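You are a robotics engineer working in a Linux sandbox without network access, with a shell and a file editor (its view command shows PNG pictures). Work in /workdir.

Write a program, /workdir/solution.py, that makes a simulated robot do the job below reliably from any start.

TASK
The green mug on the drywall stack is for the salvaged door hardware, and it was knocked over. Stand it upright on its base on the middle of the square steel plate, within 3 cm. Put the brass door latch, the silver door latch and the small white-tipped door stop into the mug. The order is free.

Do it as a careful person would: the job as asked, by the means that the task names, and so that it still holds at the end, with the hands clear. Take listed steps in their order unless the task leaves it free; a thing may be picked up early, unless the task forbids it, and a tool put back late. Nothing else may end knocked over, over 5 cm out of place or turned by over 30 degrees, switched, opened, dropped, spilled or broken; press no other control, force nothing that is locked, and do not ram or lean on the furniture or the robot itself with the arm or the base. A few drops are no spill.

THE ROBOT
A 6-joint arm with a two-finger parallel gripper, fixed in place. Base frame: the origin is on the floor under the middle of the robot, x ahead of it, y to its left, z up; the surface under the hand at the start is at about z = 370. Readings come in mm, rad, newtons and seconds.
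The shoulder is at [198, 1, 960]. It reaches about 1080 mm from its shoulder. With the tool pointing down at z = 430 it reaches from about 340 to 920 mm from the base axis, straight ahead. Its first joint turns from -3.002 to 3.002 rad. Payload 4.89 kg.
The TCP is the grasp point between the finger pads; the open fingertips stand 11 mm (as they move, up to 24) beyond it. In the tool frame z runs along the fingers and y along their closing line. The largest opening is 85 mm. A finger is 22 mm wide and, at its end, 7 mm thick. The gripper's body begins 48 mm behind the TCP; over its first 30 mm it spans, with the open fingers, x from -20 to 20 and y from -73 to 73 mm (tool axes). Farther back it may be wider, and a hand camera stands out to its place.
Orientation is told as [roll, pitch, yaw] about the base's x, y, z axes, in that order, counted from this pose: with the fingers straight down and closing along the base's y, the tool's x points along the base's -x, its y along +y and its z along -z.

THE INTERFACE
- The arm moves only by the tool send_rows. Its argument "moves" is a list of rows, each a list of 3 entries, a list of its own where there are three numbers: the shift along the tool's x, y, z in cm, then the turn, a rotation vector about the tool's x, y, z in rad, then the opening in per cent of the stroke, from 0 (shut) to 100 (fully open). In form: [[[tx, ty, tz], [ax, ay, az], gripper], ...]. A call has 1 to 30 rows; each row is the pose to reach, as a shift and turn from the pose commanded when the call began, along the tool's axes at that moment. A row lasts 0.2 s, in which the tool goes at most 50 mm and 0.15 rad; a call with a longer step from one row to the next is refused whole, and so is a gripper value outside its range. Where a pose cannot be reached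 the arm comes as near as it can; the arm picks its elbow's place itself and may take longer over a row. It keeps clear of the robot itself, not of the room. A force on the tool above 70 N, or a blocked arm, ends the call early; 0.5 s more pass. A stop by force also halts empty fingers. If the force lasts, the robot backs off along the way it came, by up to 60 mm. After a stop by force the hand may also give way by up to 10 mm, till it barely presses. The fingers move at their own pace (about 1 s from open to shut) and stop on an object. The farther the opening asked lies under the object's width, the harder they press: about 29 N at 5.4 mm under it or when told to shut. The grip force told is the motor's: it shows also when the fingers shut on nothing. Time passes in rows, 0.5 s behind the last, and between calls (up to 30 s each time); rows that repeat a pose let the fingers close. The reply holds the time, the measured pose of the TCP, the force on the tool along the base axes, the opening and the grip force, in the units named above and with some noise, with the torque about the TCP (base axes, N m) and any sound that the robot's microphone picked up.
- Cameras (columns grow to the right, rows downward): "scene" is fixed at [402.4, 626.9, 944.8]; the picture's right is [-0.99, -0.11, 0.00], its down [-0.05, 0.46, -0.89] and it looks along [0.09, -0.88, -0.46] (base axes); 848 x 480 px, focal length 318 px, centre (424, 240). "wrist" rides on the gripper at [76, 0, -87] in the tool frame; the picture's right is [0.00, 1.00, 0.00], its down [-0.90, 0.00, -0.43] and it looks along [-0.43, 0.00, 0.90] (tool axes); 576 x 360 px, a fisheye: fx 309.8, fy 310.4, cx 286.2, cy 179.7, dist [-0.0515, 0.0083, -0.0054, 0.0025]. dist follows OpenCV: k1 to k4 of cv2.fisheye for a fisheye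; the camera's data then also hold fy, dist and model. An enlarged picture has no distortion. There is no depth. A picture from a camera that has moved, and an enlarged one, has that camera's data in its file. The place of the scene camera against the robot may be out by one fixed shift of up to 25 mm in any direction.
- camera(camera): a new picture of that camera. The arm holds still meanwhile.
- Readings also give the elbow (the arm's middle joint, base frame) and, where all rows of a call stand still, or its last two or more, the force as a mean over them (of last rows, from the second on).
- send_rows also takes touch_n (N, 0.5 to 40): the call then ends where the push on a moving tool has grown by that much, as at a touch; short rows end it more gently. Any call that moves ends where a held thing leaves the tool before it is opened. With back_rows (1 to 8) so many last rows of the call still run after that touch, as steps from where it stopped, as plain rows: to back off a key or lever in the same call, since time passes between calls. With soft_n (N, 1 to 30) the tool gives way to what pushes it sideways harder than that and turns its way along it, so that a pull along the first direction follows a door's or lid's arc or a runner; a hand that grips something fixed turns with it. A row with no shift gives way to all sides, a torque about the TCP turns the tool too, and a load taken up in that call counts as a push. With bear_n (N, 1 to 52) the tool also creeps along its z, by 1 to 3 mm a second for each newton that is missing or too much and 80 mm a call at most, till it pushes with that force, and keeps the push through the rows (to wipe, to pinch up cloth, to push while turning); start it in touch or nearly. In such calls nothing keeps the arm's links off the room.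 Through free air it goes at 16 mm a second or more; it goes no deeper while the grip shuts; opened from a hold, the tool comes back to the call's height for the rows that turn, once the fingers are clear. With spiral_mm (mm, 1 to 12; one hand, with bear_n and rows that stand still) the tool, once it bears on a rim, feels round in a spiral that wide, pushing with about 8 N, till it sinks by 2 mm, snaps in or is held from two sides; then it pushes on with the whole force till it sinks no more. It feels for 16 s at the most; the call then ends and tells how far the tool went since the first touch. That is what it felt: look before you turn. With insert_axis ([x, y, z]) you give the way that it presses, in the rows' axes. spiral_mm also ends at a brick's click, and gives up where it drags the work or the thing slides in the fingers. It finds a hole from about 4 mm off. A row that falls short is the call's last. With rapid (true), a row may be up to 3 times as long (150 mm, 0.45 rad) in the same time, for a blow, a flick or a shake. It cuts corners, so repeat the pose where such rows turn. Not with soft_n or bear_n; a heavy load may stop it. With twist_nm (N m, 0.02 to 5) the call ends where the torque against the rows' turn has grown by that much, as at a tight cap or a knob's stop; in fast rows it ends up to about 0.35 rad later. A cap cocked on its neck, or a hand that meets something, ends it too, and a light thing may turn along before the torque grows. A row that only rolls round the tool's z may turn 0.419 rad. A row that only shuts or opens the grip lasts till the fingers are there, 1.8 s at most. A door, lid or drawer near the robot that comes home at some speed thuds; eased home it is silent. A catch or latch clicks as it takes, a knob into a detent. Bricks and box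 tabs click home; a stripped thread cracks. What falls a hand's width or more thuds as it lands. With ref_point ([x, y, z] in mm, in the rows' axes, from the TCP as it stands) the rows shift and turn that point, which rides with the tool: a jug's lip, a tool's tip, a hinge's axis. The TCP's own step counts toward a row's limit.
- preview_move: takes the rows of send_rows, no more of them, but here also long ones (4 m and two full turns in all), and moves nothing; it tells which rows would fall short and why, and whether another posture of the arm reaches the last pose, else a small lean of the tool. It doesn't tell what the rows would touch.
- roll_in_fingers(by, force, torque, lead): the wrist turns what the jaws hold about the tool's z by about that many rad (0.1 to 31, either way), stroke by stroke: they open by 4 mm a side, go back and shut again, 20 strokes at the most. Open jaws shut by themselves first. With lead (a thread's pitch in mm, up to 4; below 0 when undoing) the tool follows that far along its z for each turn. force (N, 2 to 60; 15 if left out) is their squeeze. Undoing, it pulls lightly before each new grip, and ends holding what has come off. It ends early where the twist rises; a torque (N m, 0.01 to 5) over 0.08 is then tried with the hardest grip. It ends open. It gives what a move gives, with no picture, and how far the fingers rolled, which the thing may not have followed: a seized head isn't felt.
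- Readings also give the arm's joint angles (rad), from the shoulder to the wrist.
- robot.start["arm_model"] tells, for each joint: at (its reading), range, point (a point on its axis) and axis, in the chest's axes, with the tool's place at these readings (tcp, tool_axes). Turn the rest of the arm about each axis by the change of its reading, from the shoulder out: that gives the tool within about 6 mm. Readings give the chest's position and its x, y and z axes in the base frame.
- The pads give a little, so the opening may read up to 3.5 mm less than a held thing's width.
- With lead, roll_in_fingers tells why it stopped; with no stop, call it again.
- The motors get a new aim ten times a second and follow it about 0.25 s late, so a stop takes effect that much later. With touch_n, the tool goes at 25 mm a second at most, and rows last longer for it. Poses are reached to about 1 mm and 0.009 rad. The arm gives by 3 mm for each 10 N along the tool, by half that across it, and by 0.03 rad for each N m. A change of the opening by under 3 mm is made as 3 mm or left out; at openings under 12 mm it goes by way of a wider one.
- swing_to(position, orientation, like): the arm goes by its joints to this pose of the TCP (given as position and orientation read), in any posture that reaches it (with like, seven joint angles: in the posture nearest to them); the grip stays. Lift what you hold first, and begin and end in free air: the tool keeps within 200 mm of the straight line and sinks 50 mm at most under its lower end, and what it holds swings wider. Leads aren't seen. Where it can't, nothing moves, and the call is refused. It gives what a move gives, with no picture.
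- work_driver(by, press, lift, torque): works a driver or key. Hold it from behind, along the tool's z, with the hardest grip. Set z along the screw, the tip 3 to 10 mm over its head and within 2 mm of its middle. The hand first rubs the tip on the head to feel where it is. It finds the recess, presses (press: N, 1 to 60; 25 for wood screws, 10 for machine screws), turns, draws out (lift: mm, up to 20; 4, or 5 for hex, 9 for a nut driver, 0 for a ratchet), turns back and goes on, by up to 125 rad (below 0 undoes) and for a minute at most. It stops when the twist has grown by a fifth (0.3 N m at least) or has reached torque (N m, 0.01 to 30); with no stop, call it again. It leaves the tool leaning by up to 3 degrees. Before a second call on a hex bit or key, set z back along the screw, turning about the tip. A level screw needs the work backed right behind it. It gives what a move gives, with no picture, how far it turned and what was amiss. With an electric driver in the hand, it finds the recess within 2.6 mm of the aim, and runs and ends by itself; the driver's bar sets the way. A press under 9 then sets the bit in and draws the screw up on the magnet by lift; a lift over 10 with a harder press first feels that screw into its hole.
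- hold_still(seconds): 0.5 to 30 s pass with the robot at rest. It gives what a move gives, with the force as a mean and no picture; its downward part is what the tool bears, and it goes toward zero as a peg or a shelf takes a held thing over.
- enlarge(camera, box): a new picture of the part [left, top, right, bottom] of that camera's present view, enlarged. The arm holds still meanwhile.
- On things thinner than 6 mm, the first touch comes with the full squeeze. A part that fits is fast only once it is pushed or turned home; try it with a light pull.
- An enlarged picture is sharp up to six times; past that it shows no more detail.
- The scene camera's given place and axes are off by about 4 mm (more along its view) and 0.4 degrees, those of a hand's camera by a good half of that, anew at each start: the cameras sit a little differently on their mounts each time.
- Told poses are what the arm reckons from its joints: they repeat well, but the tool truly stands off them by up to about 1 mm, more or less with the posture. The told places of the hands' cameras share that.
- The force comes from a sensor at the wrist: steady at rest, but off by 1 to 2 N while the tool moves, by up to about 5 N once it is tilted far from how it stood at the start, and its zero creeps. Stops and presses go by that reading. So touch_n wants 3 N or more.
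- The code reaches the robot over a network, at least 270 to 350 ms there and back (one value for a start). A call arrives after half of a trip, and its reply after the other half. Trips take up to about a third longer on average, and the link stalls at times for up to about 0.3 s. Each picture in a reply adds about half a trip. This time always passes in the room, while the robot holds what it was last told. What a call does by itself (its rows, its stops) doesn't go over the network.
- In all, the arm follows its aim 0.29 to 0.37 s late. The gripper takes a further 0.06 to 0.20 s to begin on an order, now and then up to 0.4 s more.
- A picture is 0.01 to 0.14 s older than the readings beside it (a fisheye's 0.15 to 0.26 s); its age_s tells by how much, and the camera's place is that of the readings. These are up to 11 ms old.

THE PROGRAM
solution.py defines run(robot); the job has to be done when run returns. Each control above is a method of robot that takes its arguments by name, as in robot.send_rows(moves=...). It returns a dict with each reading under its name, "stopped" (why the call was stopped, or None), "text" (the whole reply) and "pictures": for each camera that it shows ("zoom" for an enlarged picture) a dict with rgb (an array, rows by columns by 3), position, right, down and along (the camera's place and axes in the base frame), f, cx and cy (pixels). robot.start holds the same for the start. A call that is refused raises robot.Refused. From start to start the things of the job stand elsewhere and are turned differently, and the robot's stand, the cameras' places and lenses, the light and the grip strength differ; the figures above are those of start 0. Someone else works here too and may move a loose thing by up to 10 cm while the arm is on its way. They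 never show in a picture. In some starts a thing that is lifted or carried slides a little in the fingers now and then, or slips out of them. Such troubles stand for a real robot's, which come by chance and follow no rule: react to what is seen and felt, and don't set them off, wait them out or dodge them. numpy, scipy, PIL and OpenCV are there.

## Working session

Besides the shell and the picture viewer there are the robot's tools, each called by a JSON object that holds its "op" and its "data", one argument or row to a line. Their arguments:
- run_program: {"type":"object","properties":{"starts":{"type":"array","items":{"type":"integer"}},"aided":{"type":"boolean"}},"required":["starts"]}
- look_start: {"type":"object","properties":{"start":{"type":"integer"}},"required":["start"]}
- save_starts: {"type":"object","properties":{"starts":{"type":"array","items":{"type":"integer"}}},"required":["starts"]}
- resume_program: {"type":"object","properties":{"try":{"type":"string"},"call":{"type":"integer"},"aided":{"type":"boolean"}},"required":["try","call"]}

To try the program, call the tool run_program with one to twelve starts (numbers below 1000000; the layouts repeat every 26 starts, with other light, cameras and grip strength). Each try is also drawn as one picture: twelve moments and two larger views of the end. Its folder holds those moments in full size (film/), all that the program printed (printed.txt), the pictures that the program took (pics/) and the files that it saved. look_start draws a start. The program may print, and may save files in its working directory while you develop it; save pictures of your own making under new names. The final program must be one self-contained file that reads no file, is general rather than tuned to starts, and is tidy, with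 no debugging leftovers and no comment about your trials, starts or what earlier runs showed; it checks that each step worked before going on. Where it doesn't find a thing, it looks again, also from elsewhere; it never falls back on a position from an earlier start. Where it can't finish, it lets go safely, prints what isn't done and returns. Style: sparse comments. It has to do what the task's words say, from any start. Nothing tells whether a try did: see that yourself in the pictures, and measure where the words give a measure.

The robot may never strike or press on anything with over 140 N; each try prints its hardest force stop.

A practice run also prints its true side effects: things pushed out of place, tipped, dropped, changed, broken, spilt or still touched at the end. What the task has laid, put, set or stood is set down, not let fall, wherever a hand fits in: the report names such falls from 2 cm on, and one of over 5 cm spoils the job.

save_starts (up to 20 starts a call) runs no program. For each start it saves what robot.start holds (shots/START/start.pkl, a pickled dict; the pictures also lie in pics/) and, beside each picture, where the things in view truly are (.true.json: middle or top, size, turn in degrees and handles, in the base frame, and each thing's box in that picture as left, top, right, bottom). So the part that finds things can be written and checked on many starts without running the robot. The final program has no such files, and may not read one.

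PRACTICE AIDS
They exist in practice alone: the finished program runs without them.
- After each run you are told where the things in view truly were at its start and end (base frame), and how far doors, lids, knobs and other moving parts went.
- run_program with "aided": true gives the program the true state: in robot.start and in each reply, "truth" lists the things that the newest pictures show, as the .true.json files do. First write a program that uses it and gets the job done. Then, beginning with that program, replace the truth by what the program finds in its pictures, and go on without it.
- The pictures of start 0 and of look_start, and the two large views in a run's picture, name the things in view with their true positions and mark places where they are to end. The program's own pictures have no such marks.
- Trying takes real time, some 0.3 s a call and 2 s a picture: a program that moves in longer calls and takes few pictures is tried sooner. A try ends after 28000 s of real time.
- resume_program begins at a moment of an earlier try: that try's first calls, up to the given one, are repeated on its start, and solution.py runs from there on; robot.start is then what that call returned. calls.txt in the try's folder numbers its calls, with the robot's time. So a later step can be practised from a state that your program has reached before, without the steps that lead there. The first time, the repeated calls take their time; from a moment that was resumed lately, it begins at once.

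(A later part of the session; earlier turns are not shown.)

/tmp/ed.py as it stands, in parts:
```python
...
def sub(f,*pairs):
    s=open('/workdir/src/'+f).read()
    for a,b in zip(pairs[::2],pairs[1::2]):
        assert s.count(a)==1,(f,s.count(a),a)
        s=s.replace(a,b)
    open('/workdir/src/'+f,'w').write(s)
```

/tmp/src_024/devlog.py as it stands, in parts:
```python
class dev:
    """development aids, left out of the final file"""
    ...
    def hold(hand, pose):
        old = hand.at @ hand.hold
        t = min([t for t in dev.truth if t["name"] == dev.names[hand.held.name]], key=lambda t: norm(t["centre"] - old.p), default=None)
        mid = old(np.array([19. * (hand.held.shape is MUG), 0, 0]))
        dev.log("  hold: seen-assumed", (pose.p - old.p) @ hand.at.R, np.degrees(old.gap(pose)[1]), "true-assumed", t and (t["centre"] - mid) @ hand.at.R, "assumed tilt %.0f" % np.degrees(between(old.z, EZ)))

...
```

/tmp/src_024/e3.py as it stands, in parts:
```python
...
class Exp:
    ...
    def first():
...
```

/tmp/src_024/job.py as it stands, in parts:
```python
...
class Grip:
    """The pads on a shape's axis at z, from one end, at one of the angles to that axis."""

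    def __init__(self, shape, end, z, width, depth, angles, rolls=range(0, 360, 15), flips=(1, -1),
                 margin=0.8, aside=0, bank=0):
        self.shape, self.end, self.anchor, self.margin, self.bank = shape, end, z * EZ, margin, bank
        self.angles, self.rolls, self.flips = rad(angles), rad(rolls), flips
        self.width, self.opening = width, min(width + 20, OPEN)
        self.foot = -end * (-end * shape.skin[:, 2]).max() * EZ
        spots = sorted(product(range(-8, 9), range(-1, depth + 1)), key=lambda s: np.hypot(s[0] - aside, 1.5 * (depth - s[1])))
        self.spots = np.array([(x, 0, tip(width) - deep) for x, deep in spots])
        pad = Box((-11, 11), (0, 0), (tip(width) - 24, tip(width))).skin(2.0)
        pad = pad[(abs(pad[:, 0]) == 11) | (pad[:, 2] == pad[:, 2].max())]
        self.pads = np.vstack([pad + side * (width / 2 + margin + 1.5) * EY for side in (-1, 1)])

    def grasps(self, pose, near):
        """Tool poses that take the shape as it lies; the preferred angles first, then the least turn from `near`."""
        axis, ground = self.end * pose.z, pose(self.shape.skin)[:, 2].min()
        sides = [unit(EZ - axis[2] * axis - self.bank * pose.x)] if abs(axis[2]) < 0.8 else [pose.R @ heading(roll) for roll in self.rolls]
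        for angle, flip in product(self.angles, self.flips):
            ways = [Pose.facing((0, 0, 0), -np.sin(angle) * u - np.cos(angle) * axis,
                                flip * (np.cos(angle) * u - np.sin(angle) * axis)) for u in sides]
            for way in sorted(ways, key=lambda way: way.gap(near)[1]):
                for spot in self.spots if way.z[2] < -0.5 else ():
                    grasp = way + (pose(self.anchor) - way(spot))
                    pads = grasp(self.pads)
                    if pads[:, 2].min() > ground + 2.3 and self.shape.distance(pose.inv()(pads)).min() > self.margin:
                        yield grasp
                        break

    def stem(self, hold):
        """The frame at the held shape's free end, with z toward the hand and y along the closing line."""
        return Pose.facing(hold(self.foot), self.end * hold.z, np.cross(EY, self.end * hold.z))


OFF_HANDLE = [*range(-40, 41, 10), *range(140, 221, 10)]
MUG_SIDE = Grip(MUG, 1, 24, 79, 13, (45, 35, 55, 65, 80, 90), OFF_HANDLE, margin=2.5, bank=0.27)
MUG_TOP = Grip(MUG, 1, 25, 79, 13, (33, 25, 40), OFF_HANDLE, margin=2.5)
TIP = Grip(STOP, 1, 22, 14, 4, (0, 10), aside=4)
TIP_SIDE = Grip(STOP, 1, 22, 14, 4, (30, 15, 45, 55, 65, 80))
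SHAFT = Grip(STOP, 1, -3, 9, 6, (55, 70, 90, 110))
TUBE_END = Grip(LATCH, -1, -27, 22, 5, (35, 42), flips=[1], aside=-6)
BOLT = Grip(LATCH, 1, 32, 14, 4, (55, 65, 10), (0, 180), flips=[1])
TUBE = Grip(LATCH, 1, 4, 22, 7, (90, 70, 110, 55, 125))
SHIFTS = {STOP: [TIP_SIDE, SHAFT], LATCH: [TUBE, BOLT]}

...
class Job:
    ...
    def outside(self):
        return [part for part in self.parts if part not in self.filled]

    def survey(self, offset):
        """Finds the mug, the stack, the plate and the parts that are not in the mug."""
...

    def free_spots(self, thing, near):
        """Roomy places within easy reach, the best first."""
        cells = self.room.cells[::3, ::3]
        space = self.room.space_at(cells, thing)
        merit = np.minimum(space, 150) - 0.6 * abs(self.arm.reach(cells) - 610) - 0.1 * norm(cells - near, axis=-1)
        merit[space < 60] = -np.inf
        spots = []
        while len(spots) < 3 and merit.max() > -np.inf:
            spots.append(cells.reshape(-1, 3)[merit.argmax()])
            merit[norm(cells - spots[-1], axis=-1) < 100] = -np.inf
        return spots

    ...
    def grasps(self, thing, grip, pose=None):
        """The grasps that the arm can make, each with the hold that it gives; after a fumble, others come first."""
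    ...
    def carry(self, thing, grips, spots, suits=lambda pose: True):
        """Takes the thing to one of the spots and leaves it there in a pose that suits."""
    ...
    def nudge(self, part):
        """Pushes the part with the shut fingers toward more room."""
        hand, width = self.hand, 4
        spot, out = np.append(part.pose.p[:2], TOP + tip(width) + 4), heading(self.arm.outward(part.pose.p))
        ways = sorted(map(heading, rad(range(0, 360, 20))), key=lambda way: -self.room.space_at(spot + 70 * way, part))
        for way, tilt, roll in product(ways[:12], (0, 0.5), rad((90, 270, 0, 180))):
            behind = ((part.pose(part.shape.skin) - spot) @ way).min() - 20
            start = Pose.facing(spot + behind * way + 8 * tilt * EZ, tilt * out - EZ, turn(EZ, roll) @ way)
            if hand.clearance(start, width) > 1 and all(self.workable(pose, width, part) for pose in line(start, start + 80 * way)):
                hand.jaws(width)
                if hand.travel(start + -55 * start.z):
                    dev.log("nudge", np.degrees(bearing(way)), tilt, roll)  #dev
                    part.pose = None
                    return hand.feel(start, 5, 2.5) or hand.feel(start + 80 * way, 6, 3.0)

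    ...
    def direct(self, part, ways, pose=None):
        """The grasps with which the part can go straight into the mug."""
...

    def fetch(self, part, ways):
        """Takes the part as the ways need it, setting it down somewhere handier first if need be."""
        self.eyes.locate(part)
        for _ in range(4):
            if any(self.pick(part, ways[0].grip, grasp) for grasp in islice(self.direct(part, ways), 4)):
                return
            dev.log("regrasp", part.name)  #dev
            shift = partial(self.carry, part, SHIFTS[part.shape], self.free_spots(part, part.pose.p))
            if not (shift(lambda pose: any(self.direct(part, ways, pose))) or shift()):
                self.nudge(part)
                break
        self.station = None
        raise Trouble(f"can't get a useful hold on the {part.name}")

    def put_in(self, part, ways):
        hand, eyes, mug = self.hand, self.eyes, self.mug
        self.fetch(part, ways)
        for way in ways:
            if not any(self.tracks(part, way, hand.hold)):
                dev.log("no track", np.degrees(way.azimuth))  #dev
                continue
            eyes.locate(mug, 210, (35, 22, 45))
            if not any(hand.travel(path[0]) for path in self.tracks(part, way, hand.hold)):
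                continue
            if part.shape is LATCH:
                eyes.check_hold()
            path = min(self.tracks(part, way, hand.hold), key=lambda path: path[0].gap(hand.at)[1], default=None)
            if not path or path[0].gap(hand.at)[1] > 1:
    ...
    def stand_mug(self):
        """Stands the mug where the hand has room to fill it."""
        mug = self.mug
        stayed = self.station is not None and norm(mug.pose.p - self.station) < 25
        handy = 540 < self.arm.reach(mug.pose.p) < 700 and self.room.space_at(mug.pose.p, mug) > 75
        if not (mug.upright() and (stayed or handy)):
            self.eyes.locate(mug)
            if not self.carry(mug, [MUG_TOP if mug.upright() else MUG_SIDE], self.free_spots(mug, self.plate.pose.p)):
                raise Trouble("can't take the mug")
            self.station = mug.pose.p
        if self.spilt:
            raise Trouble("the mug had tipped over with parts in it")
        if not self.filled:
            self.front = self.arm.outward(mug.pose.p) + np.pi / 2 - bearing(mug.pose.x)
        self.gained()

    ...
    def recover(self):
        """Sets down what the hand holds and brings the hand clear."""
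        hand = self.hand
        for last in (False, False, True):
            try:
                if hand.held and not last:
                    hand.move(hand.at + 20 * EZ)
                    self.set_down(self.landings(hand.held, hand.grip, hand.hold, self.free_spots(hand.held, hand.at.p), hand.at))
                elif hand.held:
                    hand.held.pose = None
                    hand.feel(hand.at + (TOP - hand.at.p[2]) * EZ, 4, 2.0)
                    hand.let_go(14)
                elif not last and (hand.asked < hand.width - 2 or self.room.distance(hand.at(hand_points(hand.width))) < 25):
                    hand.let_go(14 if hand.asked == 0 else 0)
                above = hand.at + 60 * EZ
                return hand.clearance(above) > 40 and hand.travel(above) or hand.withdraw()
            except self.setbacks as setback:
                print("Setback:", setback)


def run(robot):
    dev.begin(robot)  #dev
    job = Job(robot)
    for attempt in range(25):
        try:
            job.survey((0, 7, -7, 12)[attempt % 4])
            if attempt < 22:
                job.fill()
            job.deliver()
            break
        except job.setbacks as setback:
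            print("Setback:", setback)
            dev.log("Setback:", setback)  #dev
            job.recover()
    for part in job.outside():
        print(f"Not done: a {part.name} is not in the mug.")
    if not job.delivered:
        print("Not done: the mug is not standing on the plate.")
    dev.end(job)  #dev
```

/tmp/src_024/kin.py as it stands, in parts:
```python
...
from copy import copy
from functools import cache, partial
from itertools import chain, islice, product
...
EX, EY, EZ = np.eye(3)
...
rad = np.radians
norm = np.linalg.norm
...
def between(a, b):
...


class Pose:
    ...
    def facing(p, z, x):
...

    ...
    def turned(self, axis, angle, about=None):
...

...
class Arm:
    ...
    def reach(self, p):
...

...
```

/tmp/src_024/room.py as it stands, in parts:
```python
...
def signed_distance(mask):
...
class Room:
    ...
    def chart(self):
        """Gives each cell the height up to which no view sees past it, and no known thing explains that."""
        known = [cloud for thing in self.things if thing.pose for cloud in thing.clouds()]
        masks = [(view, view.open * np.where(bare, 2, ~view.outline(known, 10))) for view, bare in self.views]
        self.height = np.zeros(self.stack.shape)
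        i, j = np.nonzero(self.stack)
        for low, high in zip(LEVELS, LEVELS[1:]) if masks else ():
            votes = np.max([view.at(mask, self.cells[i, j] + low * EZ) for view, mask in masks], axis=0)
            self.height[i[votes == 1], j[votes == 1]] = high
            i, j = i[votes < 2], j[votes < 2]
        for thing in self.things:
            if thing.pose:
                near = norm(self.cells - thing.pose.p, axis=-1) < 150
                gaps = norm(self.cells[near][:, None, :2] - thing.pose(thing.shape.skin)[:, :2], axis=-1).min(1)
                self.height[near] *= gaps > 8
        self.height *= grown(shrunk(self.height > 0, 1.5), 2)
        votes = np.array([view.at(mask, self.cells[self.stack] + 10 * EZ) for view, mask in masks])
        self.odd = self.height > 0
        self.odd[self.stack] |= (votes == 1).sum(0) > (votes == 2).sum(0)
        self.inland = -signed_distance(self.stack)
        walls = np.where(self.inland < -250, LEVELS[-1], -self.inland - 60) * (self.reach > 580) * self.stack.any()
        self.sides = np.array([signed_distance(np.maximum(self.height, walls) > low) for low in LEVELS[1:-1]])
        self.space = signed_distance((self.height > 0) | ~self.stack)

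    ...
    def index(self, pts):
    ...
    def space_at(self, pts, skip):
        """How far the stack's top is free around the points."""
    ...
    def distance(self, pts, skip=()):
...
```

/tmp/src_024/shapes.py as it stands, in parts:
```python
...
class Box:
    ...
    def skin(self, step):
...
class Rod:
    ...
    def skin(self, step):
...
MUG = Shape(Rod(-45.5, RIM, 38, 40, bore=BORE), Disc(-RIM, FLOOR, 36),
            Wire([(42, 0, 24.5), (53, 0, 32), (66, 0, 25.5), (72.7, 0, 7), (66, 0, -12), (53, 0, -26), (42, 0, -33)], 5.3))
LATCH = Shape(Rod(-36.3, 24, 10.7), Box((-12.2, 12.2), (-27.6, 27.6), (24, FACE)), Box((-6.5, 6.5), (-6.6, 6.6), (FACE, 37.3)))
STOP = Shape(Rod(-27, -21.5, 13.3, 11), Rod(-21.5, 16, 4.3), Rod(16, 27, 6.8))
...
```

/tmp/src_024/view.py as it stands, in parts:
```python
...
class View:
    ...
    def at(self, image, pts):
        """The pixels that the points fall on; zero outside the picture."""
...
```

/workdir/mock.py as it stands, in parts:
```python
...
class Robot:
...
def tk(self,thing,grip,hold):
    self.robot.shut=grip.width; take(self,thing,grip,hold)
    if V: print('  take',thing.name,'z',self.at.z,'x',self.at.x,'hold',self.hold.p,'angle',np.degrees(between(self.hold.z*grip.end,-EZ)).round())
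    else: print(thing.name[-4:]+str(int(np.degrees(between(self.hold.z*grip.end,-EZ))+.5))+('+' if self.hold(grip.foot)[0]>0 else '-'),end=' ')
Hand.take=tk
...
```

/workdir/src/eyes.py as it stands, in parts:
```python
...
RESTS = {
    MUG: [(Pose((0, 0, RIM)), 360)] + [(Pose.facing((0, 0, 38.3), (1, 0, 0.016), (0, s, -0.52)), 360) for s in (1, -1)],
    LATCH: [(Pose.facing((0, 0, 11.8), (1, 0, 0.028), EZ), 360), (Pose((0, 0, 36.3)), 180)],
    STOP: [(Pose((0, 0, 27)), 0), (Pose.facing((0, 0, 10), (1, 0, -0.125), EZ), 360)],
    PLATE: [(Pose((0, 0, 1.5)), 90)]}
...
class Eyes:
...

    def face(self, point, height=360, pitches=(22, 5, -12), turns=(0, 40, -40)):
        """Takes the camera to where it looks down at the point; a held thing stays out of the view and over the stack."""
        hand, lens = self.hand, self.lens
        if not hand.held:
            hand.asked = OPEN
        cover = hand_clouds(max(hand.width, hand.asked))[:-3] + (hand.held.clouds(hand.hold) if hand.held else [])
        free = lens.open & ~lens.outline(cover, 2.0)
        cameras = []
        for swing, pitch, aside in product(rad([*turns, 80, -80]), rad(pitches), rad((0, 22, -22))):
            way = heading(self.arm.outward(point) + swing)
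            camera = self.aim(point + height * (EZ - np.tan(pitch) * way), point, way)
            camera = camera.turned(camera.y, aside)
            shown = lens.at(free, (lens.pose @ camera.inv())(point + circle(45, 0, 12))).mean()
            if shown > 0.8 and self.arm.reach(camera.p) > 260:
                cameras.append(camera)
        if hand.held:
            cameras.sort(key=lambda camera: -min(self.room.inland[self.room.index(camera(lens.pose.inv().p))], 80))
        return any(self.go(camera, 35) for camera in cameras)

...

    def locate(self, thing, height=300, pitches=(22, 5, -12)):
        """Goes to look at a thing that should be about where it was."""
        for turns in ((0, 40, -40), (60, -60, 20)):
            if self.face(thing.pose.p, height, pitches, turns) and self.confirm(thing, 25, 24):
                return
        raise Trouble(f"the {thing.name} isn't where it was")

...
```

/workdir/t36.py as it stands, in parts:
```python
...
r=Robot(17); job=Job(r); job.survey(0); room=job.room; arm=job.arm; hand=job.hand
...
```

View /workdir/pics/g.jpg

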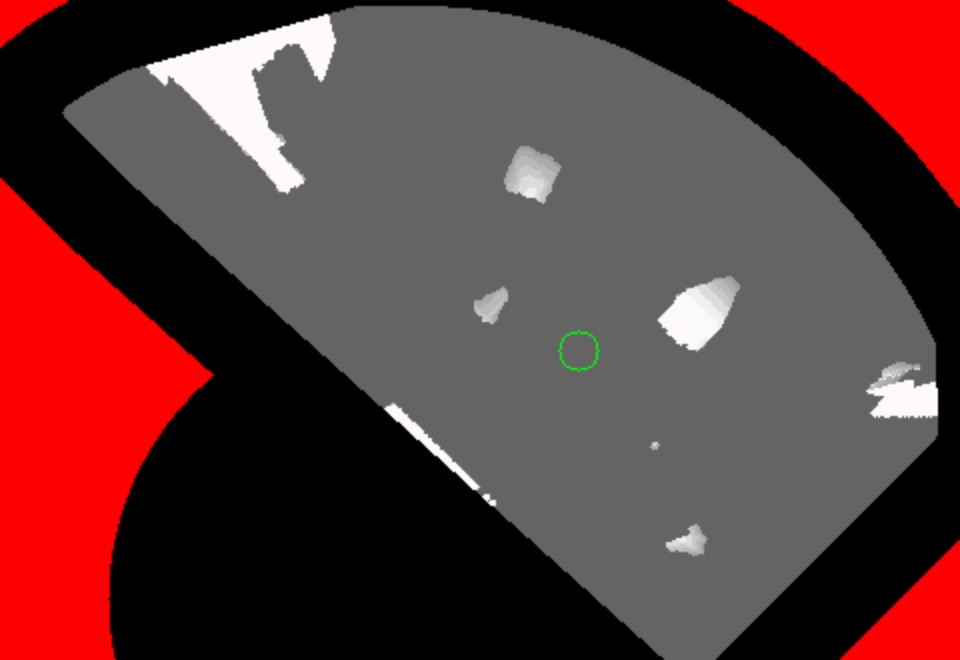

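```bash
cd /workdir; cat > /tmp/e.py <<'E'
from ed import sub
sub('room.py',
'''        self.height = np.zeros(self.stack.shape)
        i, j = np.nonzero(self.stack)
''','''        self.height, self.inland = np.zeros(self.stack.shape), -signed_distance(self.stack)
        inner = self.inland > 28
        i, j = np.nonzero(inner)
''',
'''view.at(mask, self.cells[self.stack] + 10 * EZ)''','''view.at(mask, self.cells[inner] + 10 * EZ)''',
'''        self.odd[self.stack] |= (votes == 1).sum(0) > (votes == 2).sum(0)
        self.inland = -signed_distance(self.stack)
''','''        self.odd[inner] |= (votes == 1).sum(0) > (votes == 2).sum(0)
''')
sub('job.py',
'''TIP_SIDE = Grip(STOP, 1, 22, 14, 4, (30, 15, 45, 55, 65, 80))
''','''TIP_SIDE = Grip(STOP, 1, 22, 14, 4, (30, 15, 45))
TIP_ACROSS = Grip(STOP, 1, 22, 14, 4, (55, 65, 80))
''',
'{STOP: [TIP_SIDE, SHAFT],','{STOP: [TIP_SIDE, TIP_ACROSS, SHAFT],',
'''        self.eyes.locate(part)
        for _ in range(4):
''','''        grips = SHIFTS[part.shape]
        aims = (lambda pose: any(self.direct(part, ways, pose)),
                lambda pose: between(pose.z, part.pose.z) > 0.8 and any(self.grasps(part, grips[0], pose)),
                lambda pose: between(pose.z, part.pose.z) > 0.8)
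        self.eyes.locate(part)
        for _ in range(4):
''',
'''            shift = partial(self.carry, part, SHIFTS[part.shape], self.free_spots(part, part.pose.p))
            if not (shift(lambda pose: any(self.direct(part, ways, pose))) or shift()):
''','''            if not any(self.carry(part, grips, self.free_spots(part, part.pose.p), aim) for aim in aims):
''',
'for attempt in range(25):','for attempt in range(40):','if attempt < 22:','if attempt < 36:')
sub('kin.py','from functools import cache, partial','from functools import cache')
E
python3 /tmp/e.py && ./build.sh && python3 t36.py | tail -1
cat > t37.py <<'E'
"""mock with the stop lying at random places and the latches scattered"""
import sys; seeds=list(map(int,sys.argv[1:])); sys.argv=['x']
from mock import *
import mock, solution as S
old=S.dev.log
def lg(*a):
    old(*a)
    if a[0] in('nudge','withdraw','no track'): print('<%s>'%a[0],end=' ')
S.dev.log=lg
def sv(job,offset):
    survey(job,offset); room=job.room
    for part in job.parts:
        while True:
            p=(job.mug.pose.p if rng.random()<.5 else part.pose.p)*[1,1,0]+[*rng.uniform(-170,170,2),370]
            pose=RESTS[part.shape][part.shape is STOP][0].turned(EZ,rng.uniform(0,6.3))+p
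            pts=pose(part.shape.skin)
            if room.inland[room.index(pts)].min()>10 and room.distance(pts+30*EZ*0+[0,0,0],[part])>=-0.6 and room.space_at(pts,part).min()>3 and job.arm.reach(p)<980: break
        part.pose=pose
Job.survey=sv
for s in seeds:
    rng=np.random.default_rng(s); t=time.time(); print(s,end=': '); r=Robot(s%26)
    try: run(r)
    except SystemError as e: print(e,[(p.pose.p.round(),round(job_reach)) for p in r.job.outside() if p.pose for job_reach in [r.job.arm.reach(p.pose.p)]],round(time.time()-t))
    except Exception: traceback.print_exc(limit=-3)
    sys.stdout.flush()
E
(timeout 500 python3 t37.py $(seq 0 29) > /tmp/m1.txt 2>&1 &) ; timeout 500 python3 t37.py $(seq 30 59) > /tmp/m2.txt 2>&1; sleep 20; cat /tmp/m1.txt /tmp/m2.txt | sed 's/\[[-0-9]* h[-0-9]*\]/./g; s/mug[0-9]*[+-]//g' | cut -c1-150
```

```text
1372 solution.py
[(70, [(74, array([ 0.46, -0.68, -0.57]))]), (-70, [(72, array([-0.79,  0.23, -0.57])), (35, array([ 0.79, -0.23, -0.57]))]), (75, [(66, array([ 0.51, -0.64, -0.57]))]), (-75, [(66, array([-0.76,  0.29, -0.57])), (31, array([ 0.76, -0.29, -0.57]))])]
0:  stop65- stop0+ . atch35+ . atch55+ .  off 0 sim 261 real 4
1:  stop45+ stop0+ . atch35+ . atch55+ .  off 0 sim 262 real 4
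2:  stop45+ stop0+ . atch35+ . atch65+ .  off 0 sim 258 real 4
3:  stop45+ stop0+ . atch35+ . atch55+ .  off 0 sim 256 real 3
4:  stop45+ stop0+ . atch35+ . atch55+ .  off 0 sim 266 real 4
5:  stop55+ stop0+ . atch90+ atch35+ . atch65+ .  off 0 sim 286 real 4
6:  <withdraw> stop90+ stop45+ stop0+ . atch42+ . atch65+ .  off 0 sim 288 real 20
7:  stop90+ stop45+ stop0+ . atch35+ . atch55+ .  off 0 sim 290 real 4
8:  Setback: can't get a useful hold on the door stop
second survey [(array([ 913., -260.,  380.]), 892), (array([ 404., -426.,  382.]), 548), (array([643., -92., 382.]), 590)] 1
9:  stop110+ stop45+ stop0+ . atch35+ . <nudge> Setback: can't get a useful hold on the door latch
second survey [] 4
10:  <withdraw> stop45+ stop0+ . atch35+ . atch55+ .  off 0 sim 270 real 5
11:  stop45+ stop0+ . atch35+ <withdraw> . atch55+ .  off 0 sim 278 real 4
12:  stop110+ stop45+ stop0+ . atch35+ . atch55+ .  off 0 sim 307 real 5
13:  stop55- stop0+ . Setback: can't get a useful hold on the door latch
second survey [(array([ 564., -826.,  382.]), 967), (array([ 560., -428.,  382.]), 658)] 3
14:  stop80+ stop45+ stop0+ . atch35+ . atch55+ .  off 0 sim 289 real 5
15:  Setback: the door stop isn't where it was
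second survey [(array([817., 600., 380.]), 966), (array([204., 340., 382.]), 370), (array([559., 806., 382.]), 949)] 1
16:  stop55- stop0+ . atch35+ . atch110+ atch55+ .  off 0 sim 292 real 4
17:  stop45+ stop0+ . atch35+ . atch55+ .  off 0 sim 271 real 4
18:  stop55+ stop0+ . atch35+ . atch55+ .  off 0 sim 267 real 4
19:  stop45+ stop0+ . atch90+ atch42+ . atch55+ .  off 0 sim 299 real 4
20:  stop55+ stop0+ . atch90+ atch35+ <withdraw> . atch55+ .  off 0 sim 300 real 5
21:  stop90+ stop45+ stop0+ . atch35+ . atch55+ .  off 0 sim 288 real 5
22:  stop45+ stop0+ . atch35+ . atch65+ .  off 0 sim 252 real 3
23:  <nudge> Setback: can't get a useful hold on the door stop
second survey [(array([ 464., -602.,  382.]), 725), (array([ 666., -201.,  382.]), 638)] 1
24:  stop45+ stop0+ . atch35+ . atch55+ .  off 0 sim 262 real 4
25:  stop45+ stop0+ . atch35+ . atch65+ .  off 0 sim 258 real 3
26:  stop55+ stop0+ . atch35+ . atch55+ .  off 0 sim 257 real 3
27:  Setback: can't get a useful hold on the door stop
second survey [(array([ 564., -811.,  380.]), 955), (array([ 745., -516.,  382.]), 858), (array([559., -51., 382.]), 502)] 1
28:  Setback: can't get a useful hold on the door stop
second survey [(array([ 711., -652.,  380.]), 921), (array([ 598., -345.,  382.]), 639), (array([699., -86., 382.]), 645)] 1
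29:  stop45+ stop0+ . atch35+ . atch55+ .  off 0 sim 259 real 4
30:  stop65- stop0+ . atch35+ . atch55+ .  off 0 sim 265 real 4
31:  stop110+ stop45+ stop0+ . atch35+ . atch65+ .  off 0 sim 297 real 6
32:  stop45+ stop0+ . atch90+ atch35+ . atch55+ .  off 0 sim 286 real 4
33:  Setback: the door stop isn't where it was
second survey [(array([713., 716., 380.]), 969), (array([496., 455., 382.]), 630), (array([636., 413., 382.]), 709)] 1
34:  stop90+ stop45+ stop0+ . atch35+ . atch90+ atch55+ .  off 0 sim 310 real 6
35:  stop110+ stop45+ stop0+ . atch35+ . <nudge> Setback: can't get a useful hold on the door latch
second survey [] 4
36:  stop45+ stop0+ . atch90+ atch35+ <withdraw> . atch55+ .  off 0 sim 310 real 5
37:  stop110+ stop45+ stop0+ . atch42+ . atch55+ .  off 0 sim 291 real 4
38:  stop45+ stop0+ . atch35+ . atch90+ atch65+ .  off 0 sim 286 real 4
39:  Setback: can't get a useful hold on the door stop
second survey [(array([ 655., -729.,  380.]), 941), (array([ 495., -785.,  382.]), 897), (array([ 746., -244.,  382.]), 729)] 2
40:  Setback: can't get a useful hold on the door stop
second survey [(array([ 714., -687.,  380.]), 949), (array([ 321., -547.,  382.]), 606), (array([ 796., -359.,  382.]), 819)] 1
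41:  <nudge> Setback: can't get a useful hold on the door stop
second survey [(array([273., 270., 382.]), 344), (array([ -1., 858., 382.]), 860)] 1
42:  stop45+ stop0+ . atch35+ . atch55+ .  off 0 sim 266 real 4
43:  Setback: the door stop isn't where it was
second survey [(array([ 249., -961.,  380.]), 980), (array([  82., -486.,  382.]), 487), (array([ 544., -342.,  382.]), 592)] 1
44:  Setback: can't get a useful hold on the door stop
second survey [(array([ 870., -491.,  380.]), 947), (array([ 471., -507.,  382.]), 653), (array([ 664., -173.,  382.]), 628)] 2
45:  stop55+ stop0+ . atch42+ . atch55+ .  off 0 sim 252 real 5
46:  stop45+ stop0+ . atch42+ . atch65+ .  off 0 sim 254 real 4
47:  stop80- stop0+ . atch35+ . atch55+ .  off 0 sim 270 real 13
48:  stop90+ stop45+ stop0+ . atch90+ atch42+ . atch65+ .  off 0 sim 321 real 6
49:  stop45+ stop0+ . atch42+ . atch55+ .  off 0 sim 251 real 3
50:  stop80- stop0+ . atch90+ atch42+ . atch55+ .  off 0 sim 301 real 4
51:  <withdraw> stop90+ stop45+ stop0+ . atch35+ . atch55+ .  off 0 sim 293 real 23
52:  stop80- stop0+ . atch35+ . atch55+ .  off 0 sim 269 real 4
53:  stop90+ stop45+ stop0+ . atch35+ . atch55+ .  off 0 sim 295 real 6
54:  stop45+ stop0+ . atch35+ . atch55+ .  off 0 sim 272 real 4
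55:  stop110+ stop45+ stop0+ . atch42+ . atch55+ .  off 0 sim 286 real 4
56:  stop55+ stop0+ . atch42+ . atch55+ .  off 0 sim 262 real 4
57:  stop90+ stop45+ stop0+ . atch35+ . atch55+ .  off 0 sim 302 real 5
58:  Setback: can't get a useful hold on the door stop
second survey [(array([ 746., -462.,  380.]), 827), (array([ 389., -534.,  382.]), 627), (array([907., -53., 382.]), 848)] 1
59:  Setback: can't get a useful hold on the door stop
second survey [(array([952., 347., 380.]), 957), (array([574., 410., 382.]), 657), (array([837., 553., 382.]), 954)] 1
```

```bash
cd /workdir; cat > /tmp/e.py <<'E'
from ed import sub
sub('job.py',
'''    """The pads on a shape's axis at z, from one end, at one of the angles to that axis."""
''','''    """The pads on a shape's axis at z; the hand comes from the side `end`, at one of the angles to that direction."""
''',
'''        self.foot = -end * (-end * shape.skin[:, 2]).max() * EZ
''','''        self.foot = (shape.skin @ end).min() * end
''',
'axis, ground = self.end * pose.z,','axis, ground = pose.R @ self.end,',
'''Pose.facing(hold(self.foot), self.end * hold.z, np.cross(EY, self.end * hold.z))''','''Pose.facing(hold(self.foot), hold.R @ self.end, np.cross(EY, hold.R @ self.end))''',
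'Grip(MUG, 1, 24','Grip(MUG, EZ, 24','Grip(MUG, 1, 25','Grip(MUG, EZ, 25',
'TIP = Grip(STOP, 1,','TIP = Grip(STOP, EZ,','TIP_SIDE = Grip(STOP, 1,','TIP_SIDE = Grip(STOP, EZ,','TIP_ACROSS = Grip(STOP, 1,','TIP_ACROSS = Grip(STOP, EZ,',
'''SHAFT = Grip(STOP, 1, -3, 9, 6, (55, 70, 90, 110))
''','''SHAFT = Grip(STOP, EZ, -3, 9, 6, (55, 70, 90, 110, 125, 140))
STOP_ENDS = Grip(STOP, EY, 0, 54, 6, (90, 65, 115, 50, 130, 38, 142), margin=-2)
''',
'Grip(LATCH, -1,','Grip(LATCH, -EZ,','BOLT = Grip(LATCH, 1,','BOLT = Grip(LATCH, EZ,',
'''TUBE = Grip(LATCH, 1, 4, 22, 7, (90, 70, 110, 55, 125))
''','''TUBE = Grip(LATCH, EZ, 4, 22, 7, (90, 70, 110, 55, 125, 140))
LATCH_ENDS = Grip(LATCH, EY, 0.5, 74, 7, (90, 65, 115, 50, 130, 38, 142), margin=0)
''',
'SHAFT], LATCH: [TUBE, BOLT]}','SHAFT, STOP_ENDS], LATCH: [TUBE, BOLT, LATCH_ENDS]}',
'''        ways = sorted(map(heading, rad(range(0, 360, 20))), key=lambda way: -self.room.space_at(spot + 70 * way, part))
        for way, tilt, roll in product(ways[:12], (0, 0.5), rad((90, 270, 0, 180))):
''','''        ways = sorted(map(heading, rad(range(0, 360, 20))), key=lambda way: -self.merit(spot + 70 * way, part))
        for way, tilt, roll in product(ways[:12], (0, 0.5, 1), rad((90, 270, 0, 180))):
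''',
'''    def free_spots(self, thing, near):
        """Roomy places within easy reach, the best first."""
        cells = self.room.cells[::3, ::3]
        space = self.room.space_at(cells, thing)
        merit = np.minimum(space, 150) - 0.6 * abs(self.arm.reach(cells) - 610) - 0.1 * norm(cells - near, axis=-1)
        merit[space < 60] = -np.inf
''','''    def merit(self, pts, thing):
        """How roomy and easy to reach these places are."""
        return np.minimum(self.room.space_at(pts, thing), 150) - 0.6 * abs(self.arm.reach(pts) - 630)

    def free_spots(self, thing, near):
        """Good places for the thing, the best first."""
        cells = self.room.cells[::3, ::3]
        merit = self.merit(cells, thing) - 0.1 * norm(cells - near, axis=-1)
        merit[self.room.space_at(cells, thing) < 60] = -np.inf
''',
'handy = 540 < self.arm.reach(mug.pose.p) < 700','handy = 570 < self.arm.reach(mug.pose.p) < 730')
sub('eyes.py','height=360, pitches=(22, 5, -12)','height=360, pitches=(22, 5, -12, 40)','height=300, pitches=(22, 5, -12)','height=300, pitches=(22, 5, -12, 40)')
E
python3 /tmp/e.py && ./build.sh; sed -i 's/self.hold.z\*grip.end/self.hold.R@grip.end/g; s/else: print(thing.name\[-4:\]+/else: print(thing.name[-4:]+"E"*int(grip.end[1])+/' mock.py
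cat > /tmp/r37.sh <<'E'
cd /workdir; timeout 560 python3 t37.py $(seq $1 2 $2) > /tmp/m1.txt 2>&1 & timeout 560 python3 t37.py $(seq $(($1+1)) 2 $2) > /tmp/m2.txt 2>&1; wait; cat /tmp/m1.txt /tmp/m2.txt | sed 's/\[[-0-9]* h[-0-9]*\]/./g; s/mug[0-9]*[+-]//g' | cut -c1-170 > /tmp/m.txt; grep -c "off 0" /tmp/m.txt; grep -v "off 0" /tmp/m.txt; grep "E[0-9]" /tmp/m.txt | grep "off 0"
E
bash /tmp/r37.sh 0 99
```

```text
1377 solution.py
75
8:  Setback: can't get a useful hold on the door stop
second survey [(array([ 913., -260.,  380.]), 892), (array([ 404., -426.,  382.]), 548), (array([643., -92., 382.]), 590)] 2
28:  Setback: can't get a useful hold on the door stop
second survey [(array([ 711., -652.,  380.]), 921), (array([ 598., -345.,  382.]), 639), (array([699., -86., 382.]), 645)] 1
40:  Setback: can't get a useful hold on the door stop
second survey [(array([ 714., -687.,  380.]), 949), (array([ 321., -547.,  382.]), 606), (array([ 796., -359.,  382.]), 819)] 1
44:  Setback: can't get a useful hold on the door stop
second survey [(array([ 870., -491.,  380.]), 947), (array([ 471., -507.,  382.]), 653), (array([ 664., -173.,  382.]), 628)] 2
58:  Setback: can't get a useful hold on the door stop
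second survey [(array([ 746., -462.,  380.]), 827), (array([ 389., -534.,  382.]), 627), (array([907., -53., 382.]), 848)] 2
66:  Setback: can't get a useful hold on the door stop
second survey [(array([ 702., -700.,  380.]), 950), (array([ 820., -596.,  382.]), 966), (array([ 841., -361.,  382.]), 860)] 1
70:  Setback: can't get a useful hold on the door stop
second survey [(array([ 626., -754.,  380.]), 943), (array([ 595., -467.,  382.]), 710), (array([ 406., -409.,  382.]), 536)] 1
74:  Setback: can't get a useful hold on the door stop
second survey [(array([ 759., -631.,  380.]), 942), (array([ 564., -573.,  382.]), 763), (array([607.,  11., 382.]), 547)] 1
80:  Setback: can't get a useful hold on the door stop
second survey [(array([ 416., -900.,  380.]), 968), (array([ 350., -329.,  382.]), 439), (array([ 417., -105.,  382.]), 372)] 1
94:  Setback: can't get a useful hold on the door stop
second survey [(array([980.,  -3., 380.]), 920), (array([ 762., -435.,  382.]), 826), (array([390.,  35., 382.]), 332)] 1
96:  stop55+ stop0+ . <nudge> Setback: can't get a useful hold on the door latch
second survey [(array([ 428., -139.,  382.]), 393)] 2
13:  stop55- stop0+ . Setback: can't get a useful hold on the door latch
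second survey [(array([ 564., -826.,  382.]), 967), (array([ 560., -428.,  382.]), 658)] 3
15:  Setback: can't get a useful hold on the door stop
second survey [(array([817., 600., 380.]), 966), (array([204., 340., 382.]), 370), (array([559., 806., 382.]), 949)] 1
27:  Setback: can't get a useful hold on the door stop
second survey [(array([ 564., -811.,  380.]), 955), (array([ 745., -516.,  382.]), 858), (array([559., -51., 382.]), 502)] 1
33:  Setback: can't get a useful hold on the door stop
second survey [(array([713., 716., 380.]), 969), (array([496., 455., 382.]), 630), (array([636., 413., 382.]), 709)] 1
35:  stop110+ stop45+ stop0+ . atch35+ . <nudge> Setback: can't get a useful hold on the door latch
second survey [] 6
39:  Setback: can't get a useful hold on the door stop
second survey [(array([ 655., -729.,  380.]), 941), (array([ 495., -785.,  382.]), 897), (array([ 746., -244.,  382.]), 729)] 2
43:  Setback: can't get a useful hold on the door stop
second survey [(array([ 249., -961.,  380.]), 980), (array([  82., -486.,  382.]), 487), (array([ 544., -342.,  382.]), 592)] 1
59:  Setback: can't get a useful hold on the door stop
second survey [(array([952., 347., 380.]), 957), (array([574., 410., 382.]), 657), (array([837., 553., 382.]), 954)] 1
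63:  stop55+ stop0+ . Setback: can't get a useful hold on the door latch
second survey [(array([ 597., -512.,  382.]), 742), (array([ 875., -468.,  382.]), 940)] 2
65:  <nudge> Setback: can't get a useful hold on the door stop
second survey [(array([ 614., -492.,  382.]), 741), (array([ 684., -195.,  382.]), 654)] 2
85:  Setback: can't get a useful hold on the door stop
second survey [(array([941., 386., 380.]), 961), (array([698., 456., 382.]), 784), (array([535., 492., 382.]), 684)] 1
87:  Setback: can't get a useful hold on the door stop
second survey [(array([ 718., -718.,  380.]), 974), (array([ 476., -474.,  382.]), 631), (array([ 636., -475.,  382.]), 746)] 1
93:  Setback: can't get a useful hold on the door stop
second survey [(array([725., 639., 380.]), 922), (array([173., 426., 382.]), 441), (array([-10., 930., 382.]), 933)] 1
95:  Setback: can't get a useful hold on the door stop
second survey [(array([ 376., -881.,  380.]), 935), (array([  97., -490.,  382.]), 492), (array([ 401., -639.,  382.]), 724)] 1
68:  stop45+ stop0+ . atchE65+ atch35+ . atch55+ .  off 0 sim 301 real 4
9:  stop110+ stop45+ stop0+ . atch35+ . atchE115+ atch55+ .  off 0 sim 304 real 6
23:  stopE115+ stop45+ stop0+ . atch90+ atch42+ . atch55+ .  off 0 sim 321 real 6
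41:  stopE65- stop45+ stop0+ . atch35+ . atch90+ atch55+ .  off 0 sim 310 real 4
```

```bash
cd /workdir; ls; wc -l src/*.py; cat build.sh
```

```text
build.sh
dev.py
ed.py
grid.py
log.txt
mock.py
mont.py
pics
runs
shots
solution.py
src
start0
t1.py
t10.py
t11.py
t12.py
t13.py
t14.py
t15.py
t16.py
t17.py
t18.py
t19.py
t2.py
t20.py
t21.py
t22.py
t23.py
t24.py
t25.py
t26.py
t27.py
t28.py
t29.py
t3.py
t30.py
t31.py
t32.py
t33.py
t34.py
t35.py
t36.py
t37.py
t4.py
t5.py
t6.py
t7.py
t8.py
t9.py
tab.py
   37 src/cam.py
   69 src/devlog.py
   22 src/e1.py
   19 src/e2.py
  148 src/e3.py
   43 src/e4.py
   62 src/exp_motion.py
  156 src/eyes.py
   81 src/find.py
  134 src/hand.py
  385 src/job.py
  163 src/kin.py
  112 src/room.py
  195 src/shapes.py
   82 src/view.py
   26 src/x1.py
   17 src/x2.py
   19 src/x_room.py
 1770 total
#!/bin/bash
# build.sh [final]: joins src/ into solution.py
cd /workdir
P="src/kin.py src/shapes.py src/view.py src/find.py src/room.py src/hand.py src/eyes.py src/job.py"
if [ "$1" = final ]; then cat $P | grep -v '#dev$' > solution.py; else cat $P src/devlog.py $EXTRA > solution.py; fi
python -c "import solution" && wc -l solution.py
```

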